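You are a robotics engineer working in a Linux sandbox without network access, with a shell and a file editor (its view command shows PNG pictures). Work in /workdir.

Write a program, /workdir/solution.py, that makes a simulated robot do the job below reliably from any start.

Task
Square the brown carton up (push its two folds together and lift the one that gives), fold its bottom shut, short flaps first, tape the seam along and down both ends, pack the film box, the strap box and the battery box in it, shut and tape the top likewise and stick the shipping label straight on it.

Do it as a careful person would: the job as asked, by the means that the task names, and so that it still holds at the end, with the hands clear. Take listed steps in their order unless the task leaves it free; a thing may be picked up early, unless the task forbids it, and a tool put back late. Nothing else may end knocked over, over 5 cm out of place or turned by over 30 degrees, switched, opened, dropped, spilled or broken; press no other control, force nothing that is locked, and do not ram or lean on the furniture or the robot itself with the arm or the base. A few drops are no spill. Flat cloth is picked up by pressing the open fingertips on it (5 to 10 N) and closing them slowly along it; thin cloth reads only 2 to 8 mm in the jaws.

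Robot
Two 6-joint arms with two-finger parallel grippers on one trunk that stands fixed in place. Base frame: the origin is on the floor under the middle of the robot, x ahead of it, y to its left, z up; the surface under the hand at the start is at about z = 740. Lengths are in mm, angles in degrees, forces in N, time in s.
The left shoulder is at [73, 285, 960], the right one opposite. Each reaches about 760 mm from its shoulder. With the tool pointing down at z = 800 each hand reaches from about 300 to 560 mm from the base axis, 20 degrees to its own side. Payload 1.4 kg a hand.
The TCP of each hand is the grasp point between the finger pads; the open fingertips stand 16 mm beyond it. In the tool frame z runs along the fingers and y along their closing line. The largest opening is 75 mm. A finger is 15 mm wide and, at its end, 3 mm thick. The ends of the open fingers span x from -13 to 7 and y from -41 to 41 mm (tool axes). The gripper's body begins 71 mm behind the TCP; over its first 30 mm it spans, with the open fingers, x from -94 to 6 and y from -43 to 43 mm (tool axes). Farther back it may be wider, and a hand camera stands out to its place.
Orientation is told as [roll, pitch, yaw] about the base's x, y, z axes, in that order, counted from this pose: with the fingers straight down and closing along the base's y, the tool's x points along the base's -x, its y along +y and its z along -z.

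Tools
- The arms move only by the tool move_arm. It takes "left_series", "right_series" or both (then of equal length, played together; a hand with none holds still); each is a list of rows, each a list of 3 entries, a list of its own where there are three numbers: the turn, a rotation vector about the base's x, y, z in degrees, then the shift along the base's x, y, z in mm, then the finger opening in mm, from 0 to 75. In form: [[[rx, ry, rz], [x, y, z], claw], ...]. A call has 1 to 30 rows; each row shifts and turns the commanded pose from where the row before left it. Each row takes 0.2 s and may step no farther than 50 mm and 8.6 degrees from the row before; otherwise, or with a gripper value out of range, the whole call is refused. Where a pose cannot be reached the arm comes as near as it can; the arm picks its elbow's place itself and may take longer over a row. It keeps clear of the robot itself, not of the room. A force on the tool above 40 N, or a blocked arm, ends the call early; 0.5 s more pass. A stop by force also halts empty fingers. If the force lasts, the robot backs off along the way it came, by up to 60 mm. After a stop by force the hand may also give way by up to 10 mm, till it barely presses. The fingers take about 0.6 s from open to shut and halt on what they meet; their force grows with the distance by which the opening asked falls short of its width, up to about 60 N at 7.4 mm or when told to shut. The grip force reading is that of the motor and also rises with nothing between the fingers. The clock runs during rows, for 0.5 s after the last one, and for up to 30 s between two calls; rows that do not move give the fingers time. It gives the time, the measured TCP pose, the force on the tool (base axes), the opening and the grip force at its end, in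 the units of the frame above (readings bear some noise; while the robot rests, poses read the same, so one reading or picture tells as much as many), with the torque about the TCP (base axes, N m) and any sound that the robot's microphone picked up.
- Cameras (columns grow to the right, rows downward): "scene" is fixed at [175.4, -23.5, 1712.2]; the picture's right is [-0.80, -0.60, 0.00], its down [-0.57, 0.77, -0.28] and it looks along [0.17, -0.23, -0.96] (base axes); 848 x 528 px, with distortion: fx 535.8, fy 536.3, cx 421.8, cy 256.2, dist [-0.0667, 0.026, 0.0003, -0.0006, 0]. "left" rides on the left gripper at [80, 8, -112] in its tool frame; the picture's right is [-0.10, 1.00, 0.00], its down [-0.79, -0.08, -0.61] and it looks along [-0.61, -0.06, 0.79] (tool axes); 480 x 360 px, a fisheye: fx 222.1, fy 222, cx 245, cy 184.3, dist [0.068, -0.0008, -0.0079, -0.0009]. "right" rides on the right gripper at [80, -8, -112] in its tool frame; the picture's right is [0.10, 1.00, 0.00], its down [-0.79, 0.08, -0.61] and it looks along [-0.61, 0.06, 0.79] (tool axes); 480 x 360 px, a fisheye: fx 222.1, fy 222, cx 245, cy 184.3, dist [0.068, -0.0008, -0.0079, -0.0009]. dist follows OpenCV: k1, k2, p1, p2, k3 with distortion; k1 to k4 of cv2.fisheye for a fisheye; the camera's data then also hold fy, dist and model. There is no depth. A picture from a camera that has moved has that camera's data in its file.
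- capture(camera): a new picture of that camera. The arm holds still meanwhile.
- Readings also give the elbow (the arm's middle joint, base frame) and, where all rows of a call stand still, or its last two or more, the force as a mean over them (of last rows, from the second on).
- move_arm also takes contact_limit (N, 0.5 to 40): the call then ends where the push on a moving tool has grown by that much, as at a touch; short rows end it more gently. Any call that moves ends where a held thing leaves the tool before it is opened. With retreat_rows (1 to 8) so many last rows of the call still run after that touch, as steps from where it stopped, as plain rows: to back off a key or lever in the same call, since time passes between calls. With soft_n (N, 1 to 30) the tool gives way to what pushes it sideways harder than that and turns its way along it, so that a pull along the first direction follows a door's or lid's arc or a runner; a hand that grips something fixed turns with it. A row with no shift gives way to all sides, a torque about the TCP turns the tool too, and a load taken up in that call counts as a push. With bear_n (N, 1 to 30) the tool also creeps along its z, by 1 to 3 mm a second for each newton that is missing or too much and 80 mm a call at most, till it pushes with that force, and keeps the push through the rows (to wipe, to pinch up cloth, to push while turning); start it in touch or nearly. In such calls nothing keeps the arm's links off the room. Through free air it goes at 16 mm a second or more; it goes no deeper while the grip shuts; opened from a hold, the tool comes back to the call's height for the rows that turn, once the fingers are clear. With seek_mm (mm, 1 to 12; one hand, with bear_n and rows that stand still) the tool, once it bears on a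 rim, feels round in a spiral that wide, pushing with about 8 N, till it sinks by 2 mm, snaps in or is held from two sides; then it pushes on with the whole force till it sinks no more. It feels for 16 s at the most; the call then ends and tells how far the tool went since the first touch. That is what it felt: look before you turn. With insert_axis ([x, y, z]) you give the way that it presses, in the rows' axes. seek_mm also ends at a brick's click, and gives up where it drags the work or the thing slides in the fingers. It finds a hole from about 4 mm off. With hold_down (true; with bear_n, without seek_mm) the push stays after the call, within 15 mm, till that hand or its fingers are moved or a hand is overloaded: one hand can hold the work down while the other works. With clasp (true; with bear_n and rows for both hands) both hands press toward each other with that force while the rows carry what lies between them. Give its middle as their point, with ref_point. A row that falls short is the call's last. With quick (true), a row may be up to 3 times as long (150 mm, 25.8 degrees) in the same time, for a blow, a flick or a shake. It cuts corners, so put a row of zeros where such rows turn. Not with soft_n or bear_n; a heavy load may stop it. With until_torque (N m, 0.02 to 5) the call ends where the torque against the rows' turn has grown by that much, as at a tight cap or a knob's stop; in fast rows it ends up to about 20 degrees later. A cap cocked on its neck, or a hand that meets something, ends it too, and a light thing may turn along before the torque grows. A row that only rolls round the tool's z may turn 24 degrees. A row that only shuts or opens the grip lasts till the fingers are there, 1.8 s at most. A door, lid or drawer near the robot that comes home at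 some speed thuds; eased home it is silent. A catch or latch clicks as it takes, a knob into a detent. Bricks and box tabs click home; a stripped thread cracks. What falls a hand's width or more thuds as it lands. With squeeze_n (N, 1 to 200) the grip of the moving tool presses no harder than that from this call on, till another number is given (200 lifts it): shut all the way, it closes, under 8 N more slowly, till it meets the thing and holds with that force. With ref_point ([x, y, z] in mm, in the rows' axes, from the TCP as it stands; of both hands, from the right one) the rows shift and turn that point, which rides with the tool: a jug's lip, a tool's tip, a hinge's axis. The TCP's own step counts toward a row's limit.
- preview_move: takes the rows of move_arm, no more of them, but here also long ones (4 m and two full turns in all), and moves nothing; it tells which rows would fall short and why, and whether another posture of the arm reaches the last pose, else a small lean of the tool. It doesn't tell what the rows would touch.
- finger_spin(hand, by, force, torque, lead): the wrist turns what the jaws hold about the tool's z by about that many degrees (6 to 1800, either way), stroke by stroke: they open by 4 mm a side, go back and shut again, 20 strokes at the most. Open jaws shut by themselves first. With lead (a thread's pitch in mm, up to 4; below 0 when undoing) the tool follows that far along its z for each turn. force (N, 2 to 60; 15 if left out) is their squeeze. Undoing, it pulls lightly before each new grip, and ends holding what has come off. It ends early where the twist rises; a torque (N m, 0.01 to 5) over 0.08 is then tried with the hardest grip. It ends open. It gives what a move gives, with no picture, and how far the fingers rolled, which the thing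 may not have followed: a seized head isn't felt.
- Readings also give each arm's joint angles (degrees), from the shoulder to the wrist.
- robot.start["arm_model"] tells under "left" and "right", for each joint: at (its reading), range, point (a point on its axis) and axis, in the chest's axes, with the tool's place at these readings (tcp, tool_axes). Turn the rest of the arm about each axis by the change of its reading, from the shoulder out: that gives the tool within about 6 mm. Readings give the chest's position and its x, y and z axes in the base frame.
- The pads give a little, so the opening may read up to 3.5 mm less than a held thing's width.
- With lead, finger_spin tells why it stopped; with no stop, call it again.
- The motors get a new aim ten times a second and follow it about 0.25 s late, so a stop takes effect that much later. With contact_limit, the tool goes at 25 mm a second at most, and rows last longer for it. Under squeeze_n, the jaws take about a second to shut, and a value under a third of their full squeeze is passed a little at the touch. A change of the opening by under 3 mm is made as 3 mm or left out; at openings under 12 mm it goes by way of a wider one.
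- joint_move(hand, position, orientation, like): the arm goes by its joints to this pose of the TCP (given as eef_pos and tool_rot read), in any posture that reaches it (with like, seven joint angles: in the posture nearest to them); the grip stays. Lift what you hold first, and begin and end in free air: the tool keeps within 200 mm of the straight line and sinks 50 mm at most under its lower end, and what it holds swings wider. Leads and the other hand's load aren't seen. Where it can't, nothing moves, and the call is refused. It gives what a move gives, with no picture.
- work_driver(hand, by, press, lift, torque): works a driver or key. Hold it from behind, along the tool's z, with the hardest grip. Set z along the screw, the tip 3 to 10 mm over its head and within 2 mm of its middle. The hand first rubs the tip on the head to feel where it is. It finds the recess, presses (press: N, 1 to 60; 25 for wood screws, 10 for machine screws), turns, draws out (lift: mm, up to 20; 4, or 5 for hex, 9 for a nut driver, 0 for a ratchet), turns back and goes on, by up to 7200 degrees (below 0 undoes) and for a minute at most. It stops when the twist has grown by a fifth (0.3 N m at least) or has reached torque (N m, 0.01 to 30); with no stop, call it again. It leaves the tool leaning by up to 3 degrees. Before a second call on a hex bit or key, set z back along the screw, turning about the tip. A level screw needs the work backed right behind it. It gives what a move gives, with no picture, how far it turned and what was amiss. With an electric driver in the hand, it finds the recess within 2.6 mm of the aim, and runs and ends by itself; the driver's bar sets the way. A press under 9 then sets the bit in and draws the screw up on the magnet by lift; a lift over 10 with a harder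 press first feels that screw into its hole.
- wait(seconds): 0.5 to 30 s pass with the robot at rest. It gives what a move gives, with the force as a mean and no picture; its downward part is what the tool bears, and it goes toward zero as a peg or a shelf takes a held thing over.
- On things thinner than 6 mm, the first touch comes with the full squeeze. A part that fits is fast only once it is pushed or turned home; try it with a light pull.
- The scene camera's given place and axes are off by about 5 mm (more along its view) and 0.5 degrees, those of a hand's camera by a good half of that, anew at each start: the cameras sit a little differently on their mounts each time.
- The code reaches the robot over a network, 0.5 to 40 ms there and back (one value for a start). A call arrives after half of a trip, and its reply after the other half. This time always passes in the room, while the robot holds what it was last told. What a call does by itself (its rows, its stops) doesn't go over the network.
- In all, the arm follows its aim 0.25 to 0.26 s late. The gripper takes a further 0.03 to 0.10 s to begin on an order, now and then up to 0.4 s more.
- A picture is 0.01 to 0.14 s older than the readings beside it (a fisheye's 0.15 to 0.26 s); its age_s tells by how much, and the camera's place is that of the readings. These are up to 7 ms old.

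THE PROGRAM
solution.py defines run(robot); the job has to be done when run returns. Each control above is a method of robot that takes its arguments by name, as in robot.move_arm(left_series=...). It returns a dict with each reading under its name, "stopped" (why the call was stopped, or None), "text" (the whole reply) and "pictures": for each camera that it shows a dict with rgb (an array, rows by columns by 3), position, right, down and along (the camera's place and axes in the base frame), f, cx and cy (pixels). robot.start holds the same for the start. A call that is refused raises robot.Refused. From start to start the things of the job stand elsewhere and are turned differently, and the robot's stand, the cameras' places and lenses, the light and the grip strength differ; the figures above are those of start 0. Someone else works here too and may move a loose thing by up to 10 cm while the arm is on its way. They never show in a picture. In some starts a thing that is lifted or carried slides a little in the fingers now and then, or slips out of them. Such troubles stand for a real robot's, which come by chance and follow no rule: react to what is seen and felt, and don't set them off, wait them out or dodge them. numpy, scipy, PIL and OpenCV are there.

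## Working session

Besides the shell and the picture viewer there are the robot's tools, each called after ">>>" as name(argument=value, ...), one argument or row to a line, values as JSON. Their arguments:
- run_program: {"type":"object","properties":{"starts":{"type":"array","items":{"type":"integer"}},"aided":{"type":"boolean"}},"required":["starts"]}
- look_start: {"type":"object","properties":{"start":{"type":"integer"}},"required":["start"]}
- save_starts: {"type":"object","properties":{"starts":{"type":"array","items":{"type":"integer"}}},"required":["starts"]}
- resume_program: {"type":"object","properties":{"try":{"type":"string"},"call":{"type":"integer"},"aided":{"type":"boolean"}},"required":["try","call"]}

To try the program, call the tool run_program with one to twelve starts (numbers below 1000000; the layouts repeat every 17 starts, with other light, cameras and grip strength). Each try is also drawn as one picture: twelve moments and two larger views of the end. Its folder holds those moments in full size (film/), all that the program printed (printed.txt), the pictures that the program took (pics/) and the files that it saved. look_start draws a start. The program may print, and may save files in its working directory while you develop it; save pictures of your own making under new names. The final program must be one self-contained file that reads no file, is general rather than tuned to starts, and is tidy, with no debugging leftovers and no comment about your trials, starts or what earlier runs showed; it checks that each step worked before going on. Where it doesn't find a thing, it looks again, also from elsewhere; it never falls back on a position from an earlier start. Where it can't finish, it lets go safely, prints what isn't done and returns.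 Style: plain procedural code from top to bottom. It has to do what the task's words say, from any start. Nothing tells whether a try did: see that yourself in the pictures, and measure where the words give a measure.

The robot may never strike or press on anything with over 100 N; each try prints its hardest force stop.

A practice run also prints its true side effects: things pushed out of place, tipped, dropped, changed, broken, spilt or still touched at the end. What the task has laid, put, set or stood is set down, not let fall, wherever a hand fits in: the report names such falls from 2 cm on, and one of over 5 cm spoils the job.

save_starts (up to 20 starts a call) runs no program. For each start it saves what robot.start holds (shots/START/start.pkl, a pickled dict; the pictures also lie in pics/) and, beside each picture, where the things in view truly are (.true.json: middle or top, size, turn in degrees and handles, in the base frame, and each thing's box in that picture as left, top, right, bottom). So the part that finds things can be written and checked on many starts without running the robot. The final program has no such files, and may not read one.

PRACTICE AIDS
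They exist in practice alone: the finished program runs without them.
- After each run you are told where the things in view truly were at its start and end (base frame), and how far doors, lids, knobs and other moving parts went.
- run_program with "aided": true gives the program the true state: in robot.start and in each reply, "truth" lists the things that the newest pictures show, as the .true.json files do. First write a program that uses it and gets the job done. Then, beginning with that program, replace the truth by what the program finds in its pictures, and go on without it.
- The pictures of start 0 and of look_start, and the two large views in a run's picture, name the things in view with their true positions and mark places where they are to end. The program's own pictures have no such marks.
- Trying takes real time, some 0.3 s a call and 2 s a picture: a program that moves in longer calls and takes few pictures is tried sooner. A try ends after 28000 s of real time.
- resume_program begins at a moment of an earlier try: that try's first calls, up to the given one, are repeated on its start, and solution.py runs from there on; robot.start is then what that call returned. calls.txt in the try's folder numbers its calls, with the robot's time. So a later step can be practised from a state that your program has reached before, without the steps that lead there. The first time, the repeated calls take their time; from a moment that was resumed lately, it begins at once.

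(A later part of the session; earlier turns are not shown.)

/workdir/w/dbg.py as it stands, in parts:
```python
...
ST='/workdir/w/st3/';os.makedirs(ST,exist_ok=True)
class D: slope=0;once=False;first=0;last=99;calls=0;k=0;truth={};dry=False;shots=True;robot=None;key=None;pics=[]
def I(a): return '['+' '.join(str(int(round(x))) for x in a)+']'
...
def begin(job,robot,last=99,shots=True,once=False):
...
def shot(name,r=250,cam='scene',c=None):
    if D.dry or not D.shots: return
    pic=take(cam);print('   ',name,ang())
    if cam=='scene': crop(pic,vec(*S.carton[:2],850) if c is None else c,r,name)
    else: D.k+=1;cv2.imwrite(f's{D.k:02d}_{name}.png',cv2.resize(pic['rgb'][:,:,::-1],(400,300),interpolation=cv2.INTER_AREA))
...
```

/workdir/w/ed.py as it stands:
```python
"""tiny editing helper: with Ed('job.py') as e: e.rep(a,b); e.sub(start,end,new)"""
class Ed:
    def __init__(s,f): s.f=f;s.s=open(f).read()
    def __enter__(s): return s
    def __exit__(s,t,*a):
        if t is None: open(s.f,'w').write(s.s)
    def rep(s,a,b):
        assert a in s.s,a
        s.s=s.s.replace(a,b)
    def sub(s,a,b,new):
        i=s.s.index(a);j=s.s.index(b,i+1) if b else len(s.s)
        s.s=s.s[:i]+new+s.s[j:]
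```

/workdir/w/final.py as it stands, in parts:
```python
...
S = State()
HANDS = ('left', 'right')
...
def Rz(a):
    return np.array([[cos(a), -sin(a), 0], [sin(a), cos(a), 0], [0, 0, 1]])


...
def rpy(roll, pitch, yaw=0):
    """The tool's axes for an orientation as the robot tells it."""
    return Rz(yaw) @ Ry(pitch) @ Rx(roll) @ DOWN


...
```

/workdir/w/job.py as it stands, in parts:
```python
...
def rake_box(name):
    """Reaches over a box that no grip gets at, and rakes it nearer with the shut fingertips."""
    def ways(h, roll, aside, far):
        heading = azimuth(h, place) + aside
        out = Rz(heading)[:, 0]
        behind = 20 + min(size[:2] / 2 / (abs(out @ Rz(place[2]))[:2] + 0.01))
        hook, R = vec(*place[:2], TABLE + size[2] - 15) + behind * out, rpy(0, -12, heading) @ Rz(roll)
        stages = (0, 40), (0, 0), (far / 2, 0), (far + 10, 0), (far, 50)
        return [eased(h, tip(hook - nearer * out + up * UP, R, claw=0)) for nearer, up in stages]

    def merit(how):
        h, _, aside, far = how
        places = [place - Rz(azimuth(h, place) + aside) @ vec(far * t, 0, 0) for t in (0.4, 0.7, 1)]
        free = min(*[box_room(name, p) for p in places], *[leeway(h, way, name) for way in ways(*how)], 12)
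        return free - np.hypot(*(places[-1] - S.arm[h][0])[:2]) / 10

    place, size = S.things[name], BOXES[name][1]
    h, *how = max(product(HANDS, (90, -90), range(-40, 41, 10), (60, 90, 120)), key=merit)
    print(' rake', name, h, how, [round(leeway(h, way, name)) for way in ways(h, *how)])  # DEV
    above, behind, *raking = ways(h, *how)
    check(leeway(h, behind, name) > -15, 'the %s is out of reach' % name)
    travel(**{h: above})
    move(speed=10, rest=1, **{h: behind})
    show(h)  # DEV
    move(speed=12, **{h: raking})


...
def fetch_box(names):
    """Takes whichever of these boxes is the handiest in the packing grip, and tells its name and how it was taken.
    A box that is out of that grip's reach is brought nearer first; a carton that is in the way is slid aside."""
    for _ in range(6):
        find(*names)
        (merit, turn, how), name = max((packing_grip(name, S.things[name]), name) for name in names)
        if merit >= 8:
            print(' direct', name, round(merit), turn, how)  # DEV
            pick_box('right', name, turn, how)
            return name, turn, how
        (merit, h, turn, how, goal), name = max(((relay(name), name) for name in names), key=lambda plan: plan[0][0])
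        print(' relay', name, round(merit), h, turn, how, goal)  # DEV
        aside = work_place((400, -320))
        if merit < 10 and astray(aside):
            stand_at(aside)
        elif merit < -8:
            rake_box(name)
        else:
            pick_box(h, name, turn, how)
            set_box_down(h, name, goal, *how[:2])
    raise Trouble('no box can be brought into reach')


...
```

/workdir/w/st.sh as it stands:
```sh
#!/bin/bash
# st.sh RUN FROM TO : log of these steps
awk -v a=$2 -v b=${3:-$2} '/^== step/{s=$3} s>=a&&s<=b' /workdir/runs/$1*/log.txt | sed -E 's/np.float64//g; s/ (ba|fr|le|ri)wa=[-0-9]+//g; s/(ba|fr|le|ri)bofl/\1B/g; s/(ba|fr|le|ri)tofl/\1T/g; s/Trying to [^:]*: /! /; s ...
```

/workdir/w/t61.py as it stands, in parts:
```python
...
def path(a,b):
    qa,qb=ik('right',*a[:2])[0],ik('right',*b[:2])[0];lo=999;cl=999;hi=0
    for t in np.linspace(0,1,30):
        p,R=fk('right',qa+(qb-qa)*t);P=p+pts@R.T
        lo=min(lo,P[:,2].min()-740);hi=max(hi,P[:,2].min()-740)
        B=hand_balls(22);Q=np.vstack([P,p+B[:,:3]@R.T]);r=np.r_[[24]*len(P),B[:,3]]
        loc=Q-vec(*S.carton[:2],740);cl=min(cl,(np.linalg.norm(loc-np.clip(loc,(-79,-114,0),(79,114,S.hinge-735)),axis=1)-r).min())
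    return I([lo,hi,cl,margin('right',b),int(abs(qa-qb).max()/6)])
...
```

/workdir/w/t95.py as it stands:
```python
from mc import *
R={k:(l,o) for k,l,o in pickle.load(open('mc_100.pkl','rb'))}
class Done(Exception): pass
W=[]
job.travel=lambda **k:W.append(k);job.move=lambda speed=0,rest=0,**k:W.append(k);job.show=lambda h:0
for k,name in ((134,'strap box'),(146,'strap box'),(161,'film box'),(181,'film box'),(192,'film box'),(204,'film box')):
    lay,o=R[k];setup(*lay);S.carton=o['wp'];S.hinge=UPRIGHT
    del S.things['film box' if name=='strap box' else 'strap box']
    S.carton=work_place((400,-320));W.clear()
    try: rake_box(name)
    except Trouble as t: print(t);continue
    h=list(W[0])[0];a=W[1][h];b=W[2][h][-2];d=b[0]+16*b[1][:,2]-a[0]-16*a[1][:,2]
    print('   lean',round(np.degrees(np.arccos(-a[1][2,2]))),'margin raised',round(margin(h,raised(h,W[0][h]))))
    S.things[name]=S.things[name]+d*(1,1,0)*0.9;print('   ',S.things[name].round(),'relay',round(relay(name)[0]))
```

```bash
cd /workdir/w; python3 - <<'E'
from ed import Ed
with Ed('job.py') as e:
    e.rep("rpy(0, -12, heading) @ Rz(roll)","rpy(0, -4, heading) @ Rz(roll)")
    e.rep("product(HANDS, (90, -90), range(-40, 41, 10), (60, 90, 120))","product(HANDS, (35, -35), range(-40, 41, 10), (60, 90, 120))")
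    e.rep('''        elif merit < -8:
            rake_box(name)
''','''        elif D.slope and name not in D.raked and S.things[name][0] > 520:  # DEV
            D.raked.append(name); rake_box(name); shot('raked')  # DEV
        elif merit < -8:
            rake_box(name)
''')
with Ed('dbg.py') as e: e.rep("class D: slope=0;","class D: raked=[];slope=0;")
E
python3 t95.py; cat mk.sh; cat build.py
```

```text
 rake strap box left [35, 0, 120] [28, 23, 24, 15, 40]
   lean 52 margin raised 10
    [ 557.  147. -109.] relay 24
 rake strap box left [35, -40, 120] [-12, -15, 1, 27, 38]
   lean 59 margin raised 9
    [ 670.  168. -141.] relay 5
 rake film box left [-35, 40, 120] [16, 7, 20, 37, 17]
   lean 59 margin raised 8
    [574. -16. 125.] relay 23
 rake film box left [35, 0, 120] [29, 29, 16, 23, 22]
   lean 56 margin raised 11
    [550. 109.  96.] relay 24
 rake film box left [-35, 20, 120] [14, 12, 30, 39, 40]
   lean 60 margin raised 6
    [559.  31. -86.] relay 24
 rake film box right [35, 0, 120] [14, 13, 32, 18, 17]
   lean 60 margin raised 6
    [554. -60. 128.] relay 25
#!/bin/bash
# mk.sh LAST [shots]: development solution.py that runs w/job.py up to step LAST
cat > /workdir/solution.py <<X
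import sys; sys.path.insert(0,'/workdir/w')
import job,dbg
def run(robot): dbg.begin(job,robot,${1:-99},${2:-True},${3:-False})
X
"""core + see + job -> /workdir/final.py (self-contained)"""
import re,sys
out=[]
for f in ('core.py','see.py','job.py'):
    out.append('\n'.join(l for l in open('/workdir/w/'+f).read().split('\n') if '# DEV' not in l).strip('\n'))
s='\n\n\n'.join(out)+'\n'
open(sys.argv[1] if sys.argv[1:] else '/workdir/w/final.py','w').write(s)
print(len(s.split('\n')),'lines; longest',max(map(len,s.split('\n'))))
```

```bash
cd /workdir/w; cat > /workdir/solution.py <<'X'
import sys; sys.path.insert(0,'/workdir/w')
import job,dbg
def run(robot): dbg.D.slope=1; dbg.begin(job,robot,99,True,False)
X
grep -n "def begin" -A22 dbg.py
```

```text
16:def begin(job,robot,last=99,shots=True,once=False):
17-    D.once=once
18-    sys.stdout=open('log.txt','w',buffering=1)
19-    D.first,D.last,D.calls,D.k,D.state,D.shots,D.pics=0,last,0,0,None,shots,[];S.keep=lambda p:D.pics.append({k:v for k,v in p.items() if k!='tones'}|dict(truth=D.truth,call=D.calls,teal=S.teal[p['camera']]))
20-    r=robot.start
21-    if r['time']>0:
22-        key=np.array([r['time'],r['left_eef_pos'][0],r['right_eef_pos'][1]])
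23-        d,_,f=min((np.abs((np.array([float(x) for x in f[:-4].split('_')])-key)*[2,1,1]).max(),-os.path.getmtime(ST+f),f) for f in os.listdir(ST))
24-        if D.key: f=D.key
25-        else: assert d<3,('no state',d)
26-        D.first,D.calls,D.state=pickle.load(open(ST+f,'rb'))
27-    try: job.run(Counted(robot))
28-    finally:
29-        if not D.dry: pickle.dump(dict(pics=D.pics,errors=S.errors),open('D.pkl','wb'))
30-        print('END t',S.reply['time'],'calls',D.calls)
31-def skip(n):
32-    if n<D.first or n>D.last+1: return True
33-    if n==D.first and D.state:
34-        S.__dict__.update(D.state);S.caught=D.state.get('caught',False);S.lies={k:'face up' for k in SHAPES}|S.lies;S.edges=D.state['edges'] if 'edges' in D.state else vec(S.edge,S.edge+695,-900,420)
35-        if D.key:
36-            for h in HANDS: S.claw[h]=float(np.clip(width(h),0,75));take_reading(h)
37-    r=S.reply
38-    if not D.dry: pickle.dump((n,D.calls,{k:v for k,v in S.__dict__.items() if k not in('robot','reply','keep')}),open(ST+'%s_%s_%s.pkl'%(r['time'],r['left_eef_pos'][0],r['right_eef_pos'][1]),'wb'))
```

>>> run_program(
  starts=[409,410,411,412,414,415,416,418,419,421,423,424],
  aided=true,
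)

```text
start 409: the program ran to its end; ended at 1611 s after 772 calls; force stops 0; side effects: none; picture: runs/129_start409/film.png
truly, at the start (base frame, mm): brown carton middle [489.0, -273.0, 742.0], turned -110.0 degrees; film box middle [607.0, -103.0, 759.0], turned -176.0 degrees; brown carton inside top [447.0, -258.0, 818.0], turned -110.0 degrees; strap box middle [463.0, -73.0, 760.0], turned 5.0 degrees; battery box middle [518.0, 119.0, 755.0], turned 5.0 degrees; shipping label middle [705.0, 29.0, 815.0], turned -98.0 degrees; brown carton front bottom flap middle [406.0, -243.0, 742.0], turned to 0.0 degrees (shut 90.0, open 0.0); brown carton back bottom flap middle [355.0, -384.0, 751.0], turned to 0.0 degrees (shut 90.0, open 0.0); brown carton left bottom flap middle [421.0, -211.0, 748.0], turned to 0.0 degrees (shut 90.0, open 0.0); brown carton right bottom flap middle [347.0, -418.0, 744.0], turned to -0.0 degrees (shut 90.0, open 0.0); brown carton back wall middle [439.0, -414.0, 751.0], turned to 178.0 degrees (shut 90.0, open 0.0); brown carton left wall middle [501.0, -240.0, 748.0], turned to 2.0 degrees (shut 90.0, open 0.0); brown carton front top flap middle [573.0, -303.0, 742.0], turned to 0.0 degrees (shut 90.0, open 0.0); brown carton left top flap middle [581.0, -269.0, 748.0], turned to 0.0 degrees (shut 90.0, open 0.0); brown carton back top flap middle [522.0, -444.0, 751.0], turned to 0.0 degrees (shut 90.0, open 0.0)
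truly, at the end (base frame, mm): brown carton middle [479.0, -318.0, 792.0], turned -91.0 degrees; shipping label middle [437.0, -314.0, 845.0], turned 179.0 degrees
truly, parts that move: brown carton front bottom flap turns from 90 (shut) to 0 (open) degrees: 0 at the start, 0 to 90.3 on the way, 89.9 at the end; brown carton back bottom flap turns from 90 (shut) to 0 (open) degrees: 0 at the start, -10.7 to 90 on the way, 90 at the end; brown carton left bottom flap turns from 90 (shut) to 0 (open) degrees: 0 at the start, 0 to 154.2 on the way, 89.7 at the end; brown carton right bottom flap turns from 90 (shut) to 0 (open) degrees: -0 at the start, -0 to 157 on the way, 89.7 at the end; brown carton back wall turns from 90 (shut) to 0 (open) degrees: 178 at the start, 45 to 178 on the way, 91 at the end; brown carton left wall turns from 90 (shut) to 0 (open) degrees: 2 at the start, 2 to 135 on the way, 89 at the end; brown carton front top flap turns from 90 (shut) to 0 (open) degrees: 0 at the start, -0.5 to 90.3 on the way, 90.2 at the end; brown carton left top flap turns from 90 (shut) to 0 (open) degrees: 0 at the start, 0 to 134.3 on the way, 89.9 at the end

start 410: the program ran to its end; ended at 1684 s after 801 calls; force stops 0; side effects: none; picture: runs/129_start410/film.png
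truly, at the start (base frame, mm): brown carton middle [450.0, -255.0, 742.0], turned -90.0 degrees; film box middle [575.0, -94.0, 759.0], turned 159.0 degrees; brown carton inside top [405.0, -255.0, 818.0], turned -90.0 degrees; strap box middle [371.0, -16.0, 760.0], turned -1.0 degrees; battery box middle [455.0, 103.0, 755.0], turned -18.0 degrees; shipping label middle [555.0, 50.0, 815.0], turned -90.0 degrees; brown carton front bottom flap middle [361.0, -255.0, 742.0], turned to 0.0 degrees (shut 90.0, open 0.0); brown carton left bottom flap middle [365.0, -220.0, 748.0], turned to 0.0 degrees (shut 90.0, open 0.0); brown carton back bottom flap middle [361.0, -405.0, 751.0], turned to 0.0 degrees (shut 90.0, open 0.0); brown carton left wall middle [450.0, -220.0, 748.0], turned to 2.0 degrees (shut 90.0, open 0.0); brown carton back wall middle [450.0, -405.0, 751.0], turned to 178.0 degrees (shut 90.0, open 0.0); brown carton left top flap middle [535.0, -220.0, 748.0], turned to 0.0 degrees (shut 90.0, open 0.0); brown carton front top flap middle [539.0, -255.0, 742.0], turned to 0.0 degrees (shut 90.0, open 0.0); brown carton back top flap middle [539.0, -405.0, 751.0], turned to 0.0 degrees (shut 90.0, open 0.0); red tape gun middle [464.0, -666.0, 769.0], turned 10.0 degrees
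truly, at the end (base frame, mm): brown carton middle [487.0, -318.0, 792.0], turned -91.0 degrees; shipping label middle [444.0, -317.0, 845.0], turned 180.0 degrees
truly, parts that move: brown carton front bottom flap turns from 90 (shut) to 0 (open) degrees: 0 at the start, 0 to 90.4 on the way, 90 at the end; brown carton left bottom flap turns from 90 (shut) to 0 (open) degrees: 0 at the start, 0 to 156.7 on the way, 89.7 at the end; brown carton back bottom flap turns from 90 (shut) to 0 (open) degrees: 0 at the start, -9.7 to 90 on the way, 90 at the end; brown carton left wall turns from 90 (shut) to 0 (open) degrees: 2 at the start, 2 to 135 on the way, 89 at the end; brown carton back wall turns from 90 (shut) to 0 (open) degrees: 178 at the start, 45 to 178 on the way, 91 at the end; brown carton left top flap turns from 90 (shut) to 0 (open) degrees: 0 at the start, 0 to 134.4 on the way, 89.9 at the end; brown carton front top flap turns from 90 (shut) to 0 (open) degrees: 0 at the start, -0.2 to 90.3 on the way, 90.2 at the end; brown carton back top flap turns from 90 (shut) to 0 (open) degrees: 0 at the start, -5.2 to 90.1 on the way, 89.8 at the end

start 411: the program ran to its end; ended at 2371 s after 1087 calls; force stops 0; side effects: none; picture: runs/129_start411/film.png
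truly, at the start (base frame, mm): brown carton middle [458.0, -169.0, 742.0], turned -97.0 degrees; film box middle [540.0, 37.0, 759.0], turned -99.0 degrees; brown carton inside top [413.0, -163.0, 818.0], turned -97.0 degrees; strap box middle [375.0, 62.0, 760.0], turned 147.0 degrees; battery box middle [533.0, 206.0, 755.0], turned 91.0 degrees; shipping label middle [653.0, 169.0, 815.0], turned -125.0 degrees; brown carton left bottom flap middle [378.0, -123.0, 748.0], turned to 0.0 degrees (shut 90.0, open 0.0); brown carton front bottom flap middle [369.0, -157.0, 742.0], turned to 0.0 degrees (shut 90.0, open 0.0); brown carton back bottom flap middle [350.0, -306.0, 751.0], turned to 0.0 degrees (shut 90.0, open 0.0); brown carton left wall middle [462.0, -134.0, 748.0], turned to 2.0 degrees (shut 90.0, open 0.0); brown carton right bottom flap middle [350.0, -341.0, 744.0], turned to -0.0 degrees (shut 90.0, open 0.0); brown carton back wall middle [439.0, -317.0, 751.0], turned to 178.0 degrees (shut 90.0, open 0.0); brown carton right wall middle [434.0, -352.0, 744.0], turned to 2.0 degrees (shut 90.0, open 0.0); brown carton left top flap middle [546.0, -144.0, 748.0], turned to 0.0 degrees (shut 90.0, open 0.0); brown carton front top flap middle [546.0, -180.0, 742.0], turned to 0.0 degrees (shut 90.0, open 0.0); brown carton back top flap middle [527.0, -328.0, 751.0], turned to 0.0 degrees (shut 90.0, open 0.0)
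truly, at the end (base frame, mm): brown carton middle [483.0, -322.0, 792.0], turned -90.0 degrees; shipping label middle [441.0, -326.0, 845.0], turned 178.0 degrees
truly, parts that move: brown carton left bottom flap turns from 90 (shut) to 0 (open) degrees: 0 at the start, 0 to 154.8 on the way, 89.8 at the end; brown carton front bottom flap turns from 90 (shut) to 0 (open) degrees: 0 at the start, -1.1 to 90.3 on the way, 90.1 at the end; brown carton back bottom flap turns from 90 (shut) to 0 (open) degrees: 0 at the start, -20.7 to 90.1 on the way, 89.9 at the end; brown carton left wall turns from 90 (shut) to 0 (open) degrees: 2 at the start, 2 to 135 on the way, 89 at the end; brown carton right bottom flap turns from 90 (shut) to 0 (open) degrees: -0 at the start, -0 to 157.5 on the way, 89.7 at the end; brown carton back wall turns from 90 (shut) to 0 (open) degrees: 178 at the start, 45 to 178 on the way, 91 at the end; brown carton right wall turns from 90 (shut) to 0 (open) degrees: 2 at the start, 2 to 135 on the way, 89 at the end; brown carton left top flap turns from 90 (shut) to 0 (open) degrees: 0 at the start, 0 to 132.4 on the way, 89.8 at the end

start 412: the program ran to its end; ended at 1613 s after 772 calls; force stops 0; side effects: none; picture: runs/129_start412/film.png
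truly, at the start (base frame, mm): brown carton middle [429.0, -92.0, 742.0], turned -87.0 degrees; film box middle [505.0, 111.0, 759.0], turned 12.0 degrees; brown carton inside top [385.0, -94.0, 818.0], turned -87.0 degrees; strap box middle [359.0, 144.0, 760.0], turned 35.0 degrees; battery box middle [299.0, 252.0, 755.0], turned -76.0 degrees; shipping label middle [504.0, 303.0, 815.0], turned -73.0 degrees; brown carton left bottom flap middle [343.0, -62.0, 748.0], turned to 0.0 degrees (shut 90.0, open 0.0); brown carton front bottom flap middle [341.0, -97.0, 742.0], turned to 0.0 degrees (shut 90.0, open 0.0); brown carton left wall middle [427.0, -57.0, 748.0], turned to 2.0 degrees (shut 90.0, open 0.0); brown carton back bottom flap middle [349.0, -247.0, 751.0], turned to 0.0 degrees (shut 90.0, open 0.0); brown carton back wall middle [437.0, -242.0, 751.0], turned to 178.0 degrees (shut 90.0, open 0.0); label feeder middle [528.0, 310.0, 777.0], turned -73.0 degrees; brown carton left top flap middle [512.0, -52.0, 748.0], turned to 0.0 degrees (shut 90.0, open 0.0); brown carton front top flap middle [518.0, -87.0, 742.0], turned to 0.0 degrees (shut 90.0, open 0.0); brown carton back top flap middle [526.0, -237.0, 751.0], turned to 0.0 degrees (shut 90.0, open 0.0); red tape gun middle [414.0, -466.0, 769.0], turned 10.0 degrees
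truly, at the end (base frame, mm): brown carton middle [480.0, -219.0, 792.0], turned -92.0 degrees; shipping label middle [441.0, -217.0, 845.0], turned 178.0 degrees
truly, parts that move: brown carton left bottom flap turns from 90 (shut) to 0 (open) degrees: 0 at the start, 0 to 153.3 on the way, 89.7 at the end; brown carton front bottom flap turns from 90 (shut) to 0 (open) degrees: 0 at the start, -1.7 to 90.3 on the way, 89.9 at the end; brown carton left wall turns from 90 (shut) to 0 (open) degrees: 2 at the start, 2 to 135 on the way, 89 at the end; brown carton back bottom flap turns from 90 (shut) to 0 (open) degrees: 0 at the start, -19.1 to 89.9 on the way, 89.9 at the end; brown carton back wall turns from 90 (shut) to 0 (open) degrees: 178 at the start, 45 to 178 on the way, 91 at the end; brown carton left top flap turns from 90 (shut) to 0 (open) degrees: 0 at the start, 0 to 132.3 on the way, 89.8 at the end; brown carton front top flap turns from 90 (shut) to 0 (open) degrees: 0 at the start, -0.3 to 90.3 on the way, 90.1 at the end; brown carton back top flap turns from 90 (shut) to 0 (open) degrees: 0 at the start, -3.7 to 90 on the way, 89.5 at the end

start 414: the program ran to its end; ended at 1716 s after 832 calls; force stops 0; side effects: none; picture: runs/129_start414/film.png
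truly, at the start (base frame, mm): film box middle [585.0, -34.0, 759.0], turned -140.0 degrees; brown carton inside top [355.0, -205.0, 818.0], turned -90.0 degrees; strap box middle [379.0, -10.0, 760.0], turned -82.0 degrees; battery box middle [251.0, 42.0, 755.0], turned 142.0 degrees; shipping label middle [505.0, 100.0, 815.0], turned -90.0 degrees; brown carton back bottom flap middle [311.0, -355.0, 751.0], turned to 0.0 degrees (shut 90.0, open 0.0); brown carton back wall middle [400.0, -355.0, 751.0], turned to 178.0 degrees (shut 90.0, open 0.0); brown carton front bottom flap middle [311.0, -205.0, 742.0], turned to 0.0 degrees (shut 90.0, open 0.0); brown carton left bottom flap middle [315.0, -170.0, 748.0], turned to 0.0 degrees (shut 90.0, open 0.0); brown carton left wall middle [400.0, -170.0, 748.0], turned to 2.0 degrees (shut 90.0, open 0.0); brown carton back top flap middle [489.0, -355.0, 751.0], turned to 0.0 degrees (shut 90.0, open 0.0); brown carton front top flap middle [489.0, -205.0, 742.0], turned to 0.0 degrees (shut 90.0, open 0.0); brown carton left top flap middle [485.0, -170.0, 748.0], turned to 0.0 degrees (shut 90.0, open 0.0); label feeder middle [531.0, 100.0, 777.0], turned -90.0 degrees; red tape gun middle [414.0, -616.0, 769.0], turned 10.0 degrees
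truly, at the end (base frame, mm): brown carton middle [490.0, -321.0, 792.0], turned -90.0 degrees; shipping label middle [451.0, -321.0, 845.0], turned -179.0 degrees
truly, parts that move: brown carton back bottom flap turns from 90 (shut) to 0 (open) degrees: 0 at the start, -15.6 to 90 on the way, 89.9 at the end; brown carton back wall turns from 90 (shut) to 0 (open) degrees: 178 at the start, 45 to 178 on the way, 91 at the end; brown carton front bottom flap turns from 90 (shut) to 0 (open) degrees: 0 at the start, 0 to 90.3 on the way, 90 at the end; brown carton left bottom flap turns from 90 (shut) to 0 (open) degrees: 0 at the start, 0 to 154 on the way, 89.7 at the end; brown carton left wall turns from 90 (shut) to 0 (open) degrees: 2 at the start, 2 to 135 on the way, 89 at the end; brown carton back top flap turns from 90 (shut) to 0 (open) degrees: 0 at the start, -3.1 to 90.2 on the way, 89.8 at the end; brown carton front top flap turns from 90 (shut) to 0 (open) degrees: 0 at the start, -0.3 to 90.3 on the way, 90.1 at the end; brown carton left top flap turns from 90 (shut) to 0 (open) degrees: 0 at the start, 0 to 134.4 on the way, 89.8 at the end

start 415: the program ran to its end; ended at 1539 s after 734 calls; force stops 0; side effects: none; picture: runs/129_start415/film.png
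truly, at the start (base frame, mm): brown carton middle [391.0, -138.0, 742.0], turned -86.0 degrees; film box middle [529.0, 60.0, 759.0], turned 175.0 degrees; brown carton inside top [346.0, -141.0, 818.0], turned -86.0 degrees; strap box middle [367.0, 78.0, 760.0], turned 55.0 degrees; battery box middle [363.0, 308.0, 755.0], turned 100.0 degrees; shipping label middle [500.0, 229.0, 815.0], turned -72.0 degrees; brown carton front bottom flap middle [302.0, -144.0, 742.0], turned to 0.0 degrees (shut 90.0, open 0.0); brown carton left bottom flap middle [304.0, -109.0, 748.0], turned to 0.0 degrees (shut 90.0, open 0.0); brown carton left wall middle [388.0, -103.0, 748.0], turned to 2.0 degrees (shut 90.0, open 0.0); brown carton back bottom flap middle [313.0, -294.0, 751.0], turned to 0.0 degrees (shut 90.0, open 0.0); brown carton back wall middle [401.0, -288.0, 751.0], turned to 178.0 degrees (shut 90.0, open 0.0); brown carton front top flap middle [480.0, -132.0, 742.0], turned to 0.0 degrees (shut 90.0, open 0.0); brown carton left top flap middle [473.0, -97.0, 748.0], turned to 0.0 degrees (shut 90.0, open 0.0); brown carton back top flap middle [490.0, -281.0, 751.0], turned to 0.0 degrees (shut 90.0, open 0.0); label feeder middle [525.0, 237.0, 777.0], turned -72.0 degrees; red tape gun middle [414.0, -516.0, 769.0], turned 10.0 degrees
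truly, at the end (base frame, mm): brown carton middle [473.0, -261.0, 792.0], turned -91.0 degrees; shipping label middle [434.0, -256.0, 845.0], turned -178.0 degrees
truly, parts that move: brown carton front bottom flap turns from 90 (shut) to 0 (open) degrees: 0 at the start, 0 to 90.3 on the way, 89.9 at the end; brown carton left bottom flap turns from 90 (shut) to 0 (open) degrees: 0 at the start, 0 to 153 on the way, 89.7 at the end; brown carton left wall turns from 90 (shut) to 0 (open) degrees: 2 at the start, 2 to 135 on the way, 89.4 at the end; brown carton back bottom flap turns from 90 (shut) to 0 (open) degrees: 0 at the start, -12.3 to 90 on the way, 90 at the end; brown carton back wall turns from 90 (shut) to 0 (open) degrees: 178 at the start, 45 to 178 on the way, 90.6 at the end; brown carton front top flap turns from 90 (shut) to 0 (open) degrees: 0 at the start, -1.4 to 90.3 on the way, 90.1 at the end; brown carton left top flap turns from 90 (shut) to 0 (open) degrees: 0 at the start, -1.5 to 132.4 on the way, 89.8 at the end; brown carton back top flap turns from 90 (shut) to 0 (open) degrees: 0 at the start, -3.7 to 90.1 on the way, 89.7 at the end

start 416: the program ran to its end; ended at 1520 s after 724 calls; force stops 0; side effects: none; picture: runs/129_start416/film.png
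truly, at the start (base frame, mm): film box middle [542.0, 49.0, 759.0], turned -7.0 degrees; brown carton inside top [430.0, -156.0, 818.0], turned -91.0 degrees; strap box middle [399.0, 57.0, 760.0], turned -156.0 degrees; battery box middle [361.0, 163.0, 755.0], turned -52.0 degrees; shipping label middle [530.0, 216.0, 815.0], turned -103.0 degrees; brown carton front bottom flap middle [386.0, -156.0, 742.0], turned to 0.0 degrees (shut 90.0, open 0.0); brown carton left bottom flap middle [390.0, -121.0, 748.0], turned to 0.0 degrees (shut 90.0, open 0.0); brown carton back bottom flap middle [383.0, -305.0, 751.0], turned to 0.0 degrees (shut 90.0, open 0.0); label feeder middle [555.0, 211.0, 777.0], turned -103.0 degrees; brown carton left wall middle [475.0, -122.0, 748.0], turned to 2.0 degrees (shut 90.0, open 0.0); brown carton back wall middle [472.0, -307.0, 751.0], turned to 178.0 degrees (shut 90.0, open 0.0); brown carton left top flap middle [560.0, -124.0, 748.0], turned to 0.0 degrees (shut 90.0, open 0.0); brown carton front top flap middle [563.0, -159.0, 742.0], turned to 0.0 degrees (shut 90.0, open 0.0); brown carton back top flap middle [560.0, -309.0, 751.0], turned to 0.0 degrees (shut 90.0, open 0.0)
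truly, at the end (base frame, mm): brown carton middle [484.0, -316.0, 792.0], turned -91.0 degrees; shipping label middle [442.0, -317.0, 845.0], turned -178.0 degrees
truly, parts that move: brown carton front bottom flap turns from 90 (shut) to 0 (open) degrees: 0 at the start, 0 to 90.3 on the way, 90 at the end; brown carton left bottom flap turns from 90 (shut) to 0 (open) degrees: 0 at the start, 0 to 152.4 on the way, 89.7 at the end; brown carton back bottom flap turns from 90 (shut) to 0 (open) degrees: 0 at the start, -9.7 to 90 on the way, 89.9 at the end; brown carton left wall turns from 90 (shut) to 0 (open) degrees: 2 at the start, 2 to 135 on the way, 88.9 at the end; brown carton back wall turns from 90 (shut) to 0 (open) degrees: 178 at the start, 45 to 178 on the way, 91.1 at the end; brown carton left top flap turns from 90 (shut) to 0 (open) degrees: 0 at the start, -2.3 to 132.4 on the way, 89.8 at the end; brown carton front top flap turns from 90 (shut) to 0 (open) degrees: 0 at the start, -1 to 90.3 on the way, 90.1 at the end; brown carton back top flap turns from 90 (shut) to 0 (open) degrees: 0 at the start, -4.6 to 89.8 on the way, 89.5 at the end

start 418: the program ran to its end; ended at 1587 s after 762 calls; force stops 0; side effects: none; picture: runs/129_start418/film.png
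truly, at the start (base frame, mm): film box middle [609.0, -36.0, 759.0], turned 20.0 degrees; brown carton inside top [502.0, -240.0, 818.0], turned -102.0 degrees; strap box middle [468.0, -23.0, 760.0], turned 150.0 degrees; battery box middle [440.0, 110.0, 755.0], turned 75.0 degrees; shipping label middle [615.0, 176.0, 815.0], turned -117.0 degrees; brown carton left bottom flap middle [470.0, -198.0, 748.0], turned to 0.0 degrees (shut 90.0, open 0.0); brown carton front bottom flap middle [459.0, -231.0, 742.0], turned to 0.0 degrees (shut 90.0, open 0.0); brown carton back bottom flap middle [428.0, -378.0, 751.0], turned to 0.0 degrees (shut 90.0, open 0.0); brown carton left wall middle [553.0, -215.0, 748.0], turned to 2.0 degrees (shut 90.0, open 0.0); brown carton right bottom flap middle [424.0, -413.0, 744.0], turned to -0.0 degrees (shut 90.0, open 0.0); brown carton back wall middle [515.0, -396.0, 751.0], turned to 178.0 degrees (shut 90.0, open 0.0); brown carton left top flap middle [636.0, -233.0, 748.0], turned to 0.0 degrees (shut 90.0, open 0.0); label feeder middle [638.0, 164.0, 777.0], turned -117.0 degrees; brown carton front top flap middle [633.0, -268.0, 742.0], turned to 0.0 degrees (shut 90.0, open 0.0); brown carton back top flap middle [601.0, -415.0, 751.0], turned to 0.0 degrees (shut 90.0, open 0.0)
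truly, at the end (base frame, mm): brown carton middle [528.0, -318.0, 792.0], turned -92.0 degrees; shipping label middle [487.0, -313.0, 845.0], turned 179.0 degrees
truly, parts that move: brown carton left bottom flap turns from 90 (shut) to 0 (open) degrees: 0 at the start, 0 to 151.3 on the way, 89.7 at the end; brown carton front bottom flap turns from 90 (shut) to 0 (open) degrees: 0 at the start, 0 to 90.3 on the way, 90 at the end; brown carton back bottom flap turns from 90 (shut) to 0 (open) degrees: 0 at the start, -17.7 to 90.3 on the way, 89.9 at the end; brown carton left wall turns from 90 (shut) to 0 (open) degrees: 2 at the start, 2 to 135 on the way, 89.4 at the end; brown carton right bottom flap turns from 90 (shut) to 0 (open) degrees: -0 at the start, -0 to 156.1 on the way, 89.7 at the end; brown carton back wall turns from 90 (shut) to 0 (open) degrees: 178 at the start, 45 to 178 on the way, 90.6 at the end; brown carton left top flap turns from 90 (shut) to 0 (open) degrees: 0 at the start, -0.7 to 134.3 on the way, 89.8 at the end; brown carton front top flap turns from 90 (shut) to 0 (open) degrees: 0 at the start, -0.4 to 90.3 on the way, 90.2 at the end

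start 419: the program ran to its end; ended at 1766 s after 845 calls; force stops 0; side effects: none; picture: runs/129_start419/film.png
truly, at the start (base frame, mm): brown carton middle [438.0, -129.0, 742.0], turned -58.0 degrees; film box middle [347.0, 106.0, 759.0], turned 178.0 degrees; brown carton inside top [400.0, -152.0, 818.0], turned -58.0 degrees; strap box middle [571.0, 90.0, 760.0], turned -21.0 degrees; battery box middle [434.0, 312.0, 755.0], turned 160.0 degrees; shipping label middle [570.0, 236.0, 815.0], turned -67.0 degrees; brown carton left bottom flap middle [348.0, -144.0, 748.0], turned to 0.0 degrees (shut 90.0, open 0.0); brown carton front bottom flap middle [363.0, -176.0, 742.0], turned to 0.0 degrees (shut 90.0, open 0.0); brown carton left wall middle [420.0, -99.0, 748.0], turned to 2.0 degrees (shut 90.0, open 0.0); brown carton back bottom flap middle [442.0, -303.0, 751.0], turned to 0.0 degrees (shut 90.0, open 0.0); brown carton left top flap middle [492.0, -54.0, 748.0], turned to 0.0 degrees (shut 90.0, open 0.0); brown carton front top flap middle [514.0, -82.0, 742.0], turned to 0.0 degrees (shut 90.0, open 0.0); brown carton back wall middle [518.0, -256.0, 751.0], turned to 178.0 degrees (shut 90.0, open 0.0); brown carton right bottom flap middle [464.0, -331.0, 744.0], turned to -0.0 degrees (shut 90.0, open 0.0); brown carton right wall middle [536.0, -286.0, 744.0], turned to 2.0 degrees (shut 90.0, open 0.0); brown carton back top flap middle [593.0, -209.0, 751.0], turned to 0.0 degrees (shut 90.0, open 0.0)
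truly, at the end (base frame, mm): brown carton middle [483.0, -279.0, 792.0], turned -91.0 degrees; shipping label middle [440.0, -291.0, 845.0], turned -180.0 degrees
truly, parts that move: brown carton left bottom flap turns from 90 (shut) to 0 (open) degrees: 0 at the start, 0 to 155.8 on the way, 89.7 at the end; brown carton front bottom flap turns from 90 (shut) to 0 (open) degrees: 0 at the start, -4.2 to 90.3 on the way, 90 at the end; brown carton left wall turns from 90 (shut) to 0 (open) degrees: 2 at the start, 2 to 135 on the way, 88.9 at the end; brown carton back bottom flap turns from 90 (shut) to 0 (open) degrees: 0 at the start, -23.8 to 90.3 on the way, 90 at the end; brown carton left top flap turns from 90 (shut) to 0 (open) degrees: 0 at the start, -1.3 to 132.3 on the way, 89.8 at the end; brown carton front top flap turns from 90 (shut) to 0 (open) degrees: 0 at the start, -1.2 to 90.3 on the way, 90.1 at the end; brown carton back wall turns from 90 (shut) to 0 (open) degrees: 178 at the start, 45 to 178 on the way, 91.1 at the end; brown carton right bottom flap turns from 90 (shut) to 0 (open) degrees: -0 at the start, -0 to 157.7 on the way, 89.7 at the end

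start 421: the program ran to its end; ended at 1878 s after 897 calls; force stops 0; side effects: none; picture: runs/129_start421/film.png
truly, at the start (base frame, mm): brown carton middle [575.0, -266.0, 742.0], turned -114.0 degrees; film box middle [681.0, -52.0, 759.0], turned -22.0 degrees; brown carton inside top [534.0, -248.0, 818.0], turned -114.0 degrees; strap box middle [413.0, -71.0, 760.0], turned -21.0 degrees; battery box middle [387.0, 47.0, 755.0], turned 114.0 degrees; shipping label middle [513.0, 119.0, 815.0], turned -69.0 degrees; brown carton back bottom flap middle [434.0, -368.0, 751.0], turned to 0.0 degrees (shut 90.0, open 0.0); brown carton front bottom flap middle [494.0, -231.0, 742.0], turned to 0.0 degrees (shut 90.0, open 0.0); brown carton right bottom flap middle [423.0, -402.0, 744.0], turned to -0.0 degrees (shut 90.0, open 0.0); brown carton left bottom flap middle [511.0, -200.0, 748.0], turned to 0.0 degrees (shut 90.0, open 0.0); brown carton back wall middle [515.0, -403.0, 751.0], turned to 178.0 degrees (shut 90.0, open 0.0); brown carton left wall middle [589.0, -234.0, 748.0], turned to 2.0 degrees (shut 90.0, open 0.0); label feeder middle [537.0, 128.0, 777.0], turned -69.0 degrees; brown carton back top flap middle [596.0, -439.0, 751.0], turned to 0.0 degrees (shut 90.0, open 0.0); brown carton front top flap middle [656.0, -302.0, 742.0], turned to 0.0 degrees (shut 90.0, open 0.0); brown carton left top flap middle [667.0, -268.0, 748.0], turned to 0.0 degrees (shut 90.0, open 0.0)
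truly, at the end (base frame, mm): brown carton middle [485.0, -317.0, 792.0], turned -91.0 degrees; shipping label middle [447.0, -316.0, 845.0], turned -179.0 degrees
truly, parts that move: brown carton back bottom flap turns from 90 (shut) to 0 (open) degrees: 0 at the start, -13.5 to 90.1 on the way, 90 at the end; brown carton front bottom flap turns from 90 (shut) to 0 (open) degrees: 0 at the start, 0 to 90.4 on the way, 90 at the end; brown carton right bottom flap turns from 90 (shut) to 0 (open) degrees: -0 at the start, -0 to 159.8 on the way, 89.7 at the end; brown carton left bottom flap turns from 90 (shut) to 0 (open) degrees: 0 at the start, 0 to 155.5 on the way, 89.7 at the end; brown carton back wall turns from 90 (shut) to 0 (open) degrees: 178 at the start, 45 to 178 on the way, 91.2 at the end; brown carton left wall turns from 90 (shut) to 0 (open) degrees: 2 at the start, 2 to 135 on the way, 88.8 at the end; brown carton back top flap turns from 90 (shut) to 0 (open) degrees: 0 at the start, -4.6 to 90 on the way, 89.6 at the end; brown carton front top flap turns from 90 (shut) to 0 (open) degrees: 0 at the start, -0.2 to 90.3 on the way, 90.1 at the end

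start 423: the program ran to its end; ended at 1655 s after 756 calls; force stops 0; side effects: order gun on the floor; picture: runs/129_start423/film.png
truly, at the start (base frame, mm): brown carton middle [510.0, -98.0, 742.0], turned -99.0 degrees; film box middle [684.0, 59.0, 759.0], turned 25.0 degrees; brown carton inside top [466.0, -91.0, 818.0], turned -99.0 degrees; strap box middle [438.0, 132.0, 760.0], turned -30.0 degrees; battery box middle [488.0, 291.0, 755.0], turned -56.0 degrees; shipping label middle [651.0, 192.0, 815.0], turned -80.0 degrees; brown carton back bottom flap middle [398.0, -232.0, 751.0], turned to 0.0 degrees (shut 90.0, open 0.0); brown carton front bottom flap middle [422.0, -84.0, 742.0], turned to 0.0 degrees (shut 90.0, open 0.0); brown carton left bottom flap middle [432.0, -50.0, 748.0], turned to 0.0 degrees (shut 90.0, open 0.0); brown carton right bottom flap middle [397.0, -268.0, 744.0], turned to -0.0 degrees (shut 90.0, open 0.0); brown carton back wall middle [486.0, -246.0, 751.0], turned to 178.0 degrees (shut 90.0, open 0.0); brown carton left wall middle [516.0, -64.0, 748.0], turned to 2.0 degrees (shut 90.0, open 0.0); brown carton back top flap middle [574.0, -261.0, 751.0], turned to 0.0 degrees (shut 90.0, open 0.0); brown carton front top flap middle [598.0, -113.0, 742.0], turned to 0.0 degrees (shut 90.0, open 0.0); brown carton left top flap middle [599.0, -77.0, 748.0], turned to 0.0 degrees (shut 90.0, open 0.0)
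truly, at the end (base frame, mm): brown carton middle [373.0, -163.0, 792.0], turned 89.0 degrees; shipping label middle [651.0, 192.0, 815.0], turned -80.0 degrees
truly, parts that move: brown carton back bottom flap turns from 90 (shut) to 0 (open) degrees: 0 at the start, -18.9 to 90 on the way, 90 at the end; brown carton front bottom flap turns from 90 (shut) to 0 (open) degrees: 0 at the start, -1.5 to 90.3 on the way, 90 at the end; brown carton left bottom flap turns from 90 (shut) to 0 (open) degrees: 0 at the start, 0 to 156.9 on the way, 89.7 at the end; brown carton right bottom flap turns from 90 (shut) to 0 (open) degrees: -0 at the start, -0 to 159 on the way, 89.7 at the end; brown carton back wall turns from 90 (shut) to 0 (open) degrees: 178 at the start, 45 to 178 on the way, 91 at the end; brown carton left wall turns from 90 (shut) to 0 (open) degrees: 2 at the start, 2 to 135 on the way, 89 at the end; brown carton back top flap turns from 90 (shut) to 0 (open) degrees: 0 at the start, -3.5 to 90.1 on the way, 90 at the end; brown carton front top flap turns from 90 (shut) to 0 (open) degrees: 0 at the start, -0.1 to 90.3 on the way, 90.2 at the end

start 424: the program ran to its end; ended at 1834 s after 867 calls; force stops 0; side effects: none; picture: runs/129_start424/film.png
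truly, at the start (base frame, mm): brown carton middle [392.0, -61.0, 742.0], turned -90.0 degrees; film box middle [590.0, 92.0, 759.0], turned 1.0 degrees; brown carton inside top [348.0, -61.0, 818.0], turned -90.0 degrees; strap box middle [390.0, 106.0, 760.0], turned -8.0 degrees; battery box middle [395.0, 232.0, 755.0], turned 62.0 degrees; shipping label middle [540.0, 213.0, 815.0], turned -56.0 degrees; brown carton front bottom flap middle [303.0, -62.0, 742.0], turned to 0.0 degrees (shut 90.0, open 0.0); brown carton left bottom flap middle [307.0, -26.0, 748.0], turned to 0.0 degrees (shut 90.0, open 0.0); brown carton back bottom flap middle [304.0, -211.0, 751.0], turned to 0.0 degrees (shut 90.0, open 0.0); brown carton left wall middle [392.0, -26.0, 748.0], turned to 2.0 degrees (shut 90.0, open 0.0); brown carton back wall middle [393.0, -211.0, 751.0], turned to 178.0 degrees (shut 90.0, open 0.0); brown carton left top flap middle [477.0, -26.0, 748.0], turned to 0.0 degrees (shut 90.0, open 0.0); brown carton front top flap middle [481.0, -61.0, 742.0], turned to 0.0 degrees (shut 90.0, open 0.0); label feeder middle [562.0, 227.0, 777.0], turned -56.0 degrees; brown carton back top flap middle [482.0, -211.0, 751.0], turned to 0.0 degrees (shut 90.0, open 0.0)
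truly, at the end (base frame, mm): brown carton middle [485.0, -255.0, 792.0], turned -91.0 degrees; shipping label middle [440.0, -263.0, 845.0], turned -179.0 degrees
truly, parts that move: brown carton front bottom flap turns from 90 (shut) to 0 (open) degrees: 0 at the start, 0 to 90.3 on the way, 90 at the end; brown carton left bottom flap turns from 90 (shut) to 0 (open) degrees: 0 at the start, 0 to 156.1 on the way, 89.7 at the end; brown carton back bottom flap turns from 90 (shut) to 0 (open) degrees: 0 at the start, -16.2 to 90.2 on the way, 90 at the end; brown carton left wall turns from 90 (shut) to 0 (open) degrees: 2 at the start, 2 to 135 on the way, 89 at the end; brown carton back wall turns from 90 (shut) to 0 (open) degrees: 178 at the start, 45 to 178 on the way, 91 at the end; brown carton left top flap turns from 90 (shut) to 0 (open) degrees: 0 at the start, -1.7 to 132.3 on the way, 89.8 at the end; brown carton front top flap turns from 90 (shut) to 0 (open) degrees: 0 at the start, 0 to 90.3 on the way, 90.1 at the end; brown carton back top flap turns from 90 (shut) to 0 (open) degrees: 0 at the start, -3.5 to 90.3 on the way, 89.9 at the end
```

```bash
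cd /workdir/w; python3 sum.py 129; grep -h -A3 " rake" /workdir/runs/129_*/log.txt | cut -c1-150 | head -70
```

```text
409(L1): [7@167] !tape gun slid in fingers DONE
410(L2): [11@297] L-blocked [15@490] L-blocked DONE
411(L3): [7@185] !carton moved [13@459] L-slipx2 [22@759] !tape gun slid in fingers R-slip !tape gun slipped out !tape gun not in fingers DONE
412(L4): [13@381] !film box not in fingers DONE
414(L6): [7@172] R-reach !tape gun slid in fingers [22@688] R-reach !tape gun slid in fingers DONE
415(L7): [3@93] R-reach DONE
416(L8): [3@101] R-reach DONE
418(L10): DONE
419(L11): [7@206] R-reach !tape gun slid in fingers DONE
421(L13): [10@247] R-reach [14@417] !battery box not in fingers [19@572] R-reach !tape gun slid in fingers [22@693] R-slip !tape gun slipped out R-slip DONE
423(L15): [19@566] R-slip !tape gun slipped out !tape gun nowhere to be seenx5 FAILED
424(L16): [2@58] !fold does not give [21@705] R-reach DONE
 rake film box right [35, -30, 120] [16, 23, 33, 19, 21]
 r tip[692 -113 765] err[-1 3 -1][0 0 1] F[-3 -1 2] w0.0
    raked  babofl=90 bawa=93 frbofl=90 lebofl=90 ribofl=90 riwa=87 [351 -266 792] 93.0 90
  see film box scene [490 -83 -2] q0.84  true [489 -80 759] 176.0
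 relay film box 10 right 180 (15, 0, 10) [511. -60. 300.]
  see film box right [492 -80 -4] q0.83  true [489 -80 759] 176.0
--
 rake film box right [35, -30, 90] [30, 38, 25, 22, 22]
 r tip[651 -100 769] err[-2 3 3][0 0 1] F[0 0 3] w0.0
    raked  babofl=90 batofl=-1 bawa=93 frbofl=90 lebofl=90 ribofl=90 riwa=87 [334 -248 792] 91.0 90
  see film box scene [488 -82 -17] q0.78  true [493 -80 759] 162.0
 relay film box 4 left 180 (30, np.float64(39.0), 10) [395. -30. 180.]
clasp {'left': (-70, 55), 'right': (-30, 55)} [36 86] 8.5
--
 rake film box left [35, 0, 120] [25, 34, 22, 54, 47]
 l tip[585 14 766] err[-6 -4 2][-1 0 -1] F[-1 1 3] w0.0
    raked  babofl=90 batofl=-1 bawa=93 lebofl=90 lewa=87 ribofl=90 riwa=87 [343 -183 792] 87.0 90
  see film box scene [428 96 76] q0.18  true [430 89 759] -99.0
  see film box left [432 95 81] q0.83  below true [430 89 759] -99.0
 relay film box 25 left 0 (0, 0, 0) [422.  90. 120.]
--
 rake battery box left [-35, 20, 120] [21, 15, 45, 84, 82]
 l tip[579 222 758] err[0 1 3][0 0 0] F[1 1 2] w0.0
    raked  batofl=-1 bawa=93 ribofl=90 riwa=87 [345 -179 792] 85.0 90
  see battery box scene [434 176 -25] q0.57  true [433 168 755] 153.0
  see battery box left [435 173 -27] q0.80  below true [433 168 755] 153.0
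 relay battery box 24 left 180 (15, 0, 0) [392. 120. 180.]
--
 rake film box left [35, 0, 120] [25, 34, 22, 69, 46]
 l tip[607 52 766] err[-1 -6 1][0 0 -1] F[1 -1 2] w0.0
    raked  babofl=90 batofl=-2 bawa=93 frbofl=90 ribofl=91 riwa=87 [350 -181 792] 90.0 90
  see film box scene [494 147 5] q0.81  true [493 146 759] 4.0
 relay film box 24 left 180 (15, 0, 0) [420.  90. 120.]
  see film box left [493 147 5] q0.79  true [493 146 759] 4.0
--
 rake film box right [35, 0, 120] [23, 26, 25, 28, 25]
 r tip[655 25 772] err[-2 4 5][-1 0 1] F[0 0 2] w0.0
    raked  babofl=90 batofl=-1 bawa=93 lebofl=90 lewa=87 ribofl=90 riwa=87 [338 -324 792] 89.0 90
  see film box scene [476 -90 51] q0.81  true [485 -92 759] -130.0
 direct film box 26 180 (0, -8, 12)
  see film box right [479 -86 50] q0.82  true [485 -92 759] -130.0
--
 rake film box left [35, 0, 120] [31, 35, 27, 54, 28]
 l tip[617 22 771] err[0 -5 6][-1 0 0] F[2 -1 3] w0.0
    raked  babofl=90 batofl=-1 bawa=93 lebofl=90 ribofl=90 riwa=87 [350 -184 792] 90.0 90
  see film box scene [470 123 6] q0.76  true [462 120 759] -175.0
 relay film box 23 left 180 (30, np.float64(39.0), 0) [420.  90. 120.]
  see film box left [469 121 7] q0.81  true [462 120 759] -175.0
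--
 rake film box left [35, 20, 120] [36, 18, 27, 25, 20]
 l tip[622 27 770] err[0 -5 6][0 0 -1] F[-11 5 1] w0.0
    raked  babofl=90 batofl=-1 bawa=93 frbofl=90 lebofl=90 ribofl=90 riwa=87 [352 -176 792] 90.0 90
  see film box scene [418 57 2] q0.75  true [419 62 759] 2.0
 direct film box 21 180 (0, -8, -12)
  see film box right [419 63 2] q0.77  true [419 62 759] 2.0
--
 rake film box right [35, -20, 120] [16, 11, 15, 13, 17]
 r tip[687 -24 771] err[0 3 4][0 -1 0] F[2 0 3] w0.0
    raked  babofl=90 batofl=-1 bawa=91 frbofl=90 lebofl=90 ribofl=90 riwa=89 [377 -233 792] 91.0 90
  see film box scene [499 -56 18] q0.82  true [509 -53 759] 18.0
 relay film box 20 left 180 (15, 0, 10) [491. -30. 150.]
  see film box left [503 -59 18] q0.83  true [509 -53 759] 18.0
--
 rake strap box left [-35, 0, 120] [32, 15, 30, 22, 30]
 l tip[642 65 777] err[4 -5 9][-1 -1 0] F[-8 2 2] w0.0
    raked  babofl=90 bawa=92 frbofl=90 frtofl=1 lebofl=90 lewa=88 ribofl=90 riwa=88 [354 -189 792] 89.0 90
  see strap box scene [458 147 -21] q0.56  true [458 140 760] -27.0
  see strap box left [457 149 -26] q0.86  below true [458 140 760] -27.0
 direct strap box 21 0 (0, -8, 12)
--
```

```bash
cd /workdir/w; N=70 W=150 ./st.sh 129_start423 20 21 22 23
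```

```text
(no output)
```

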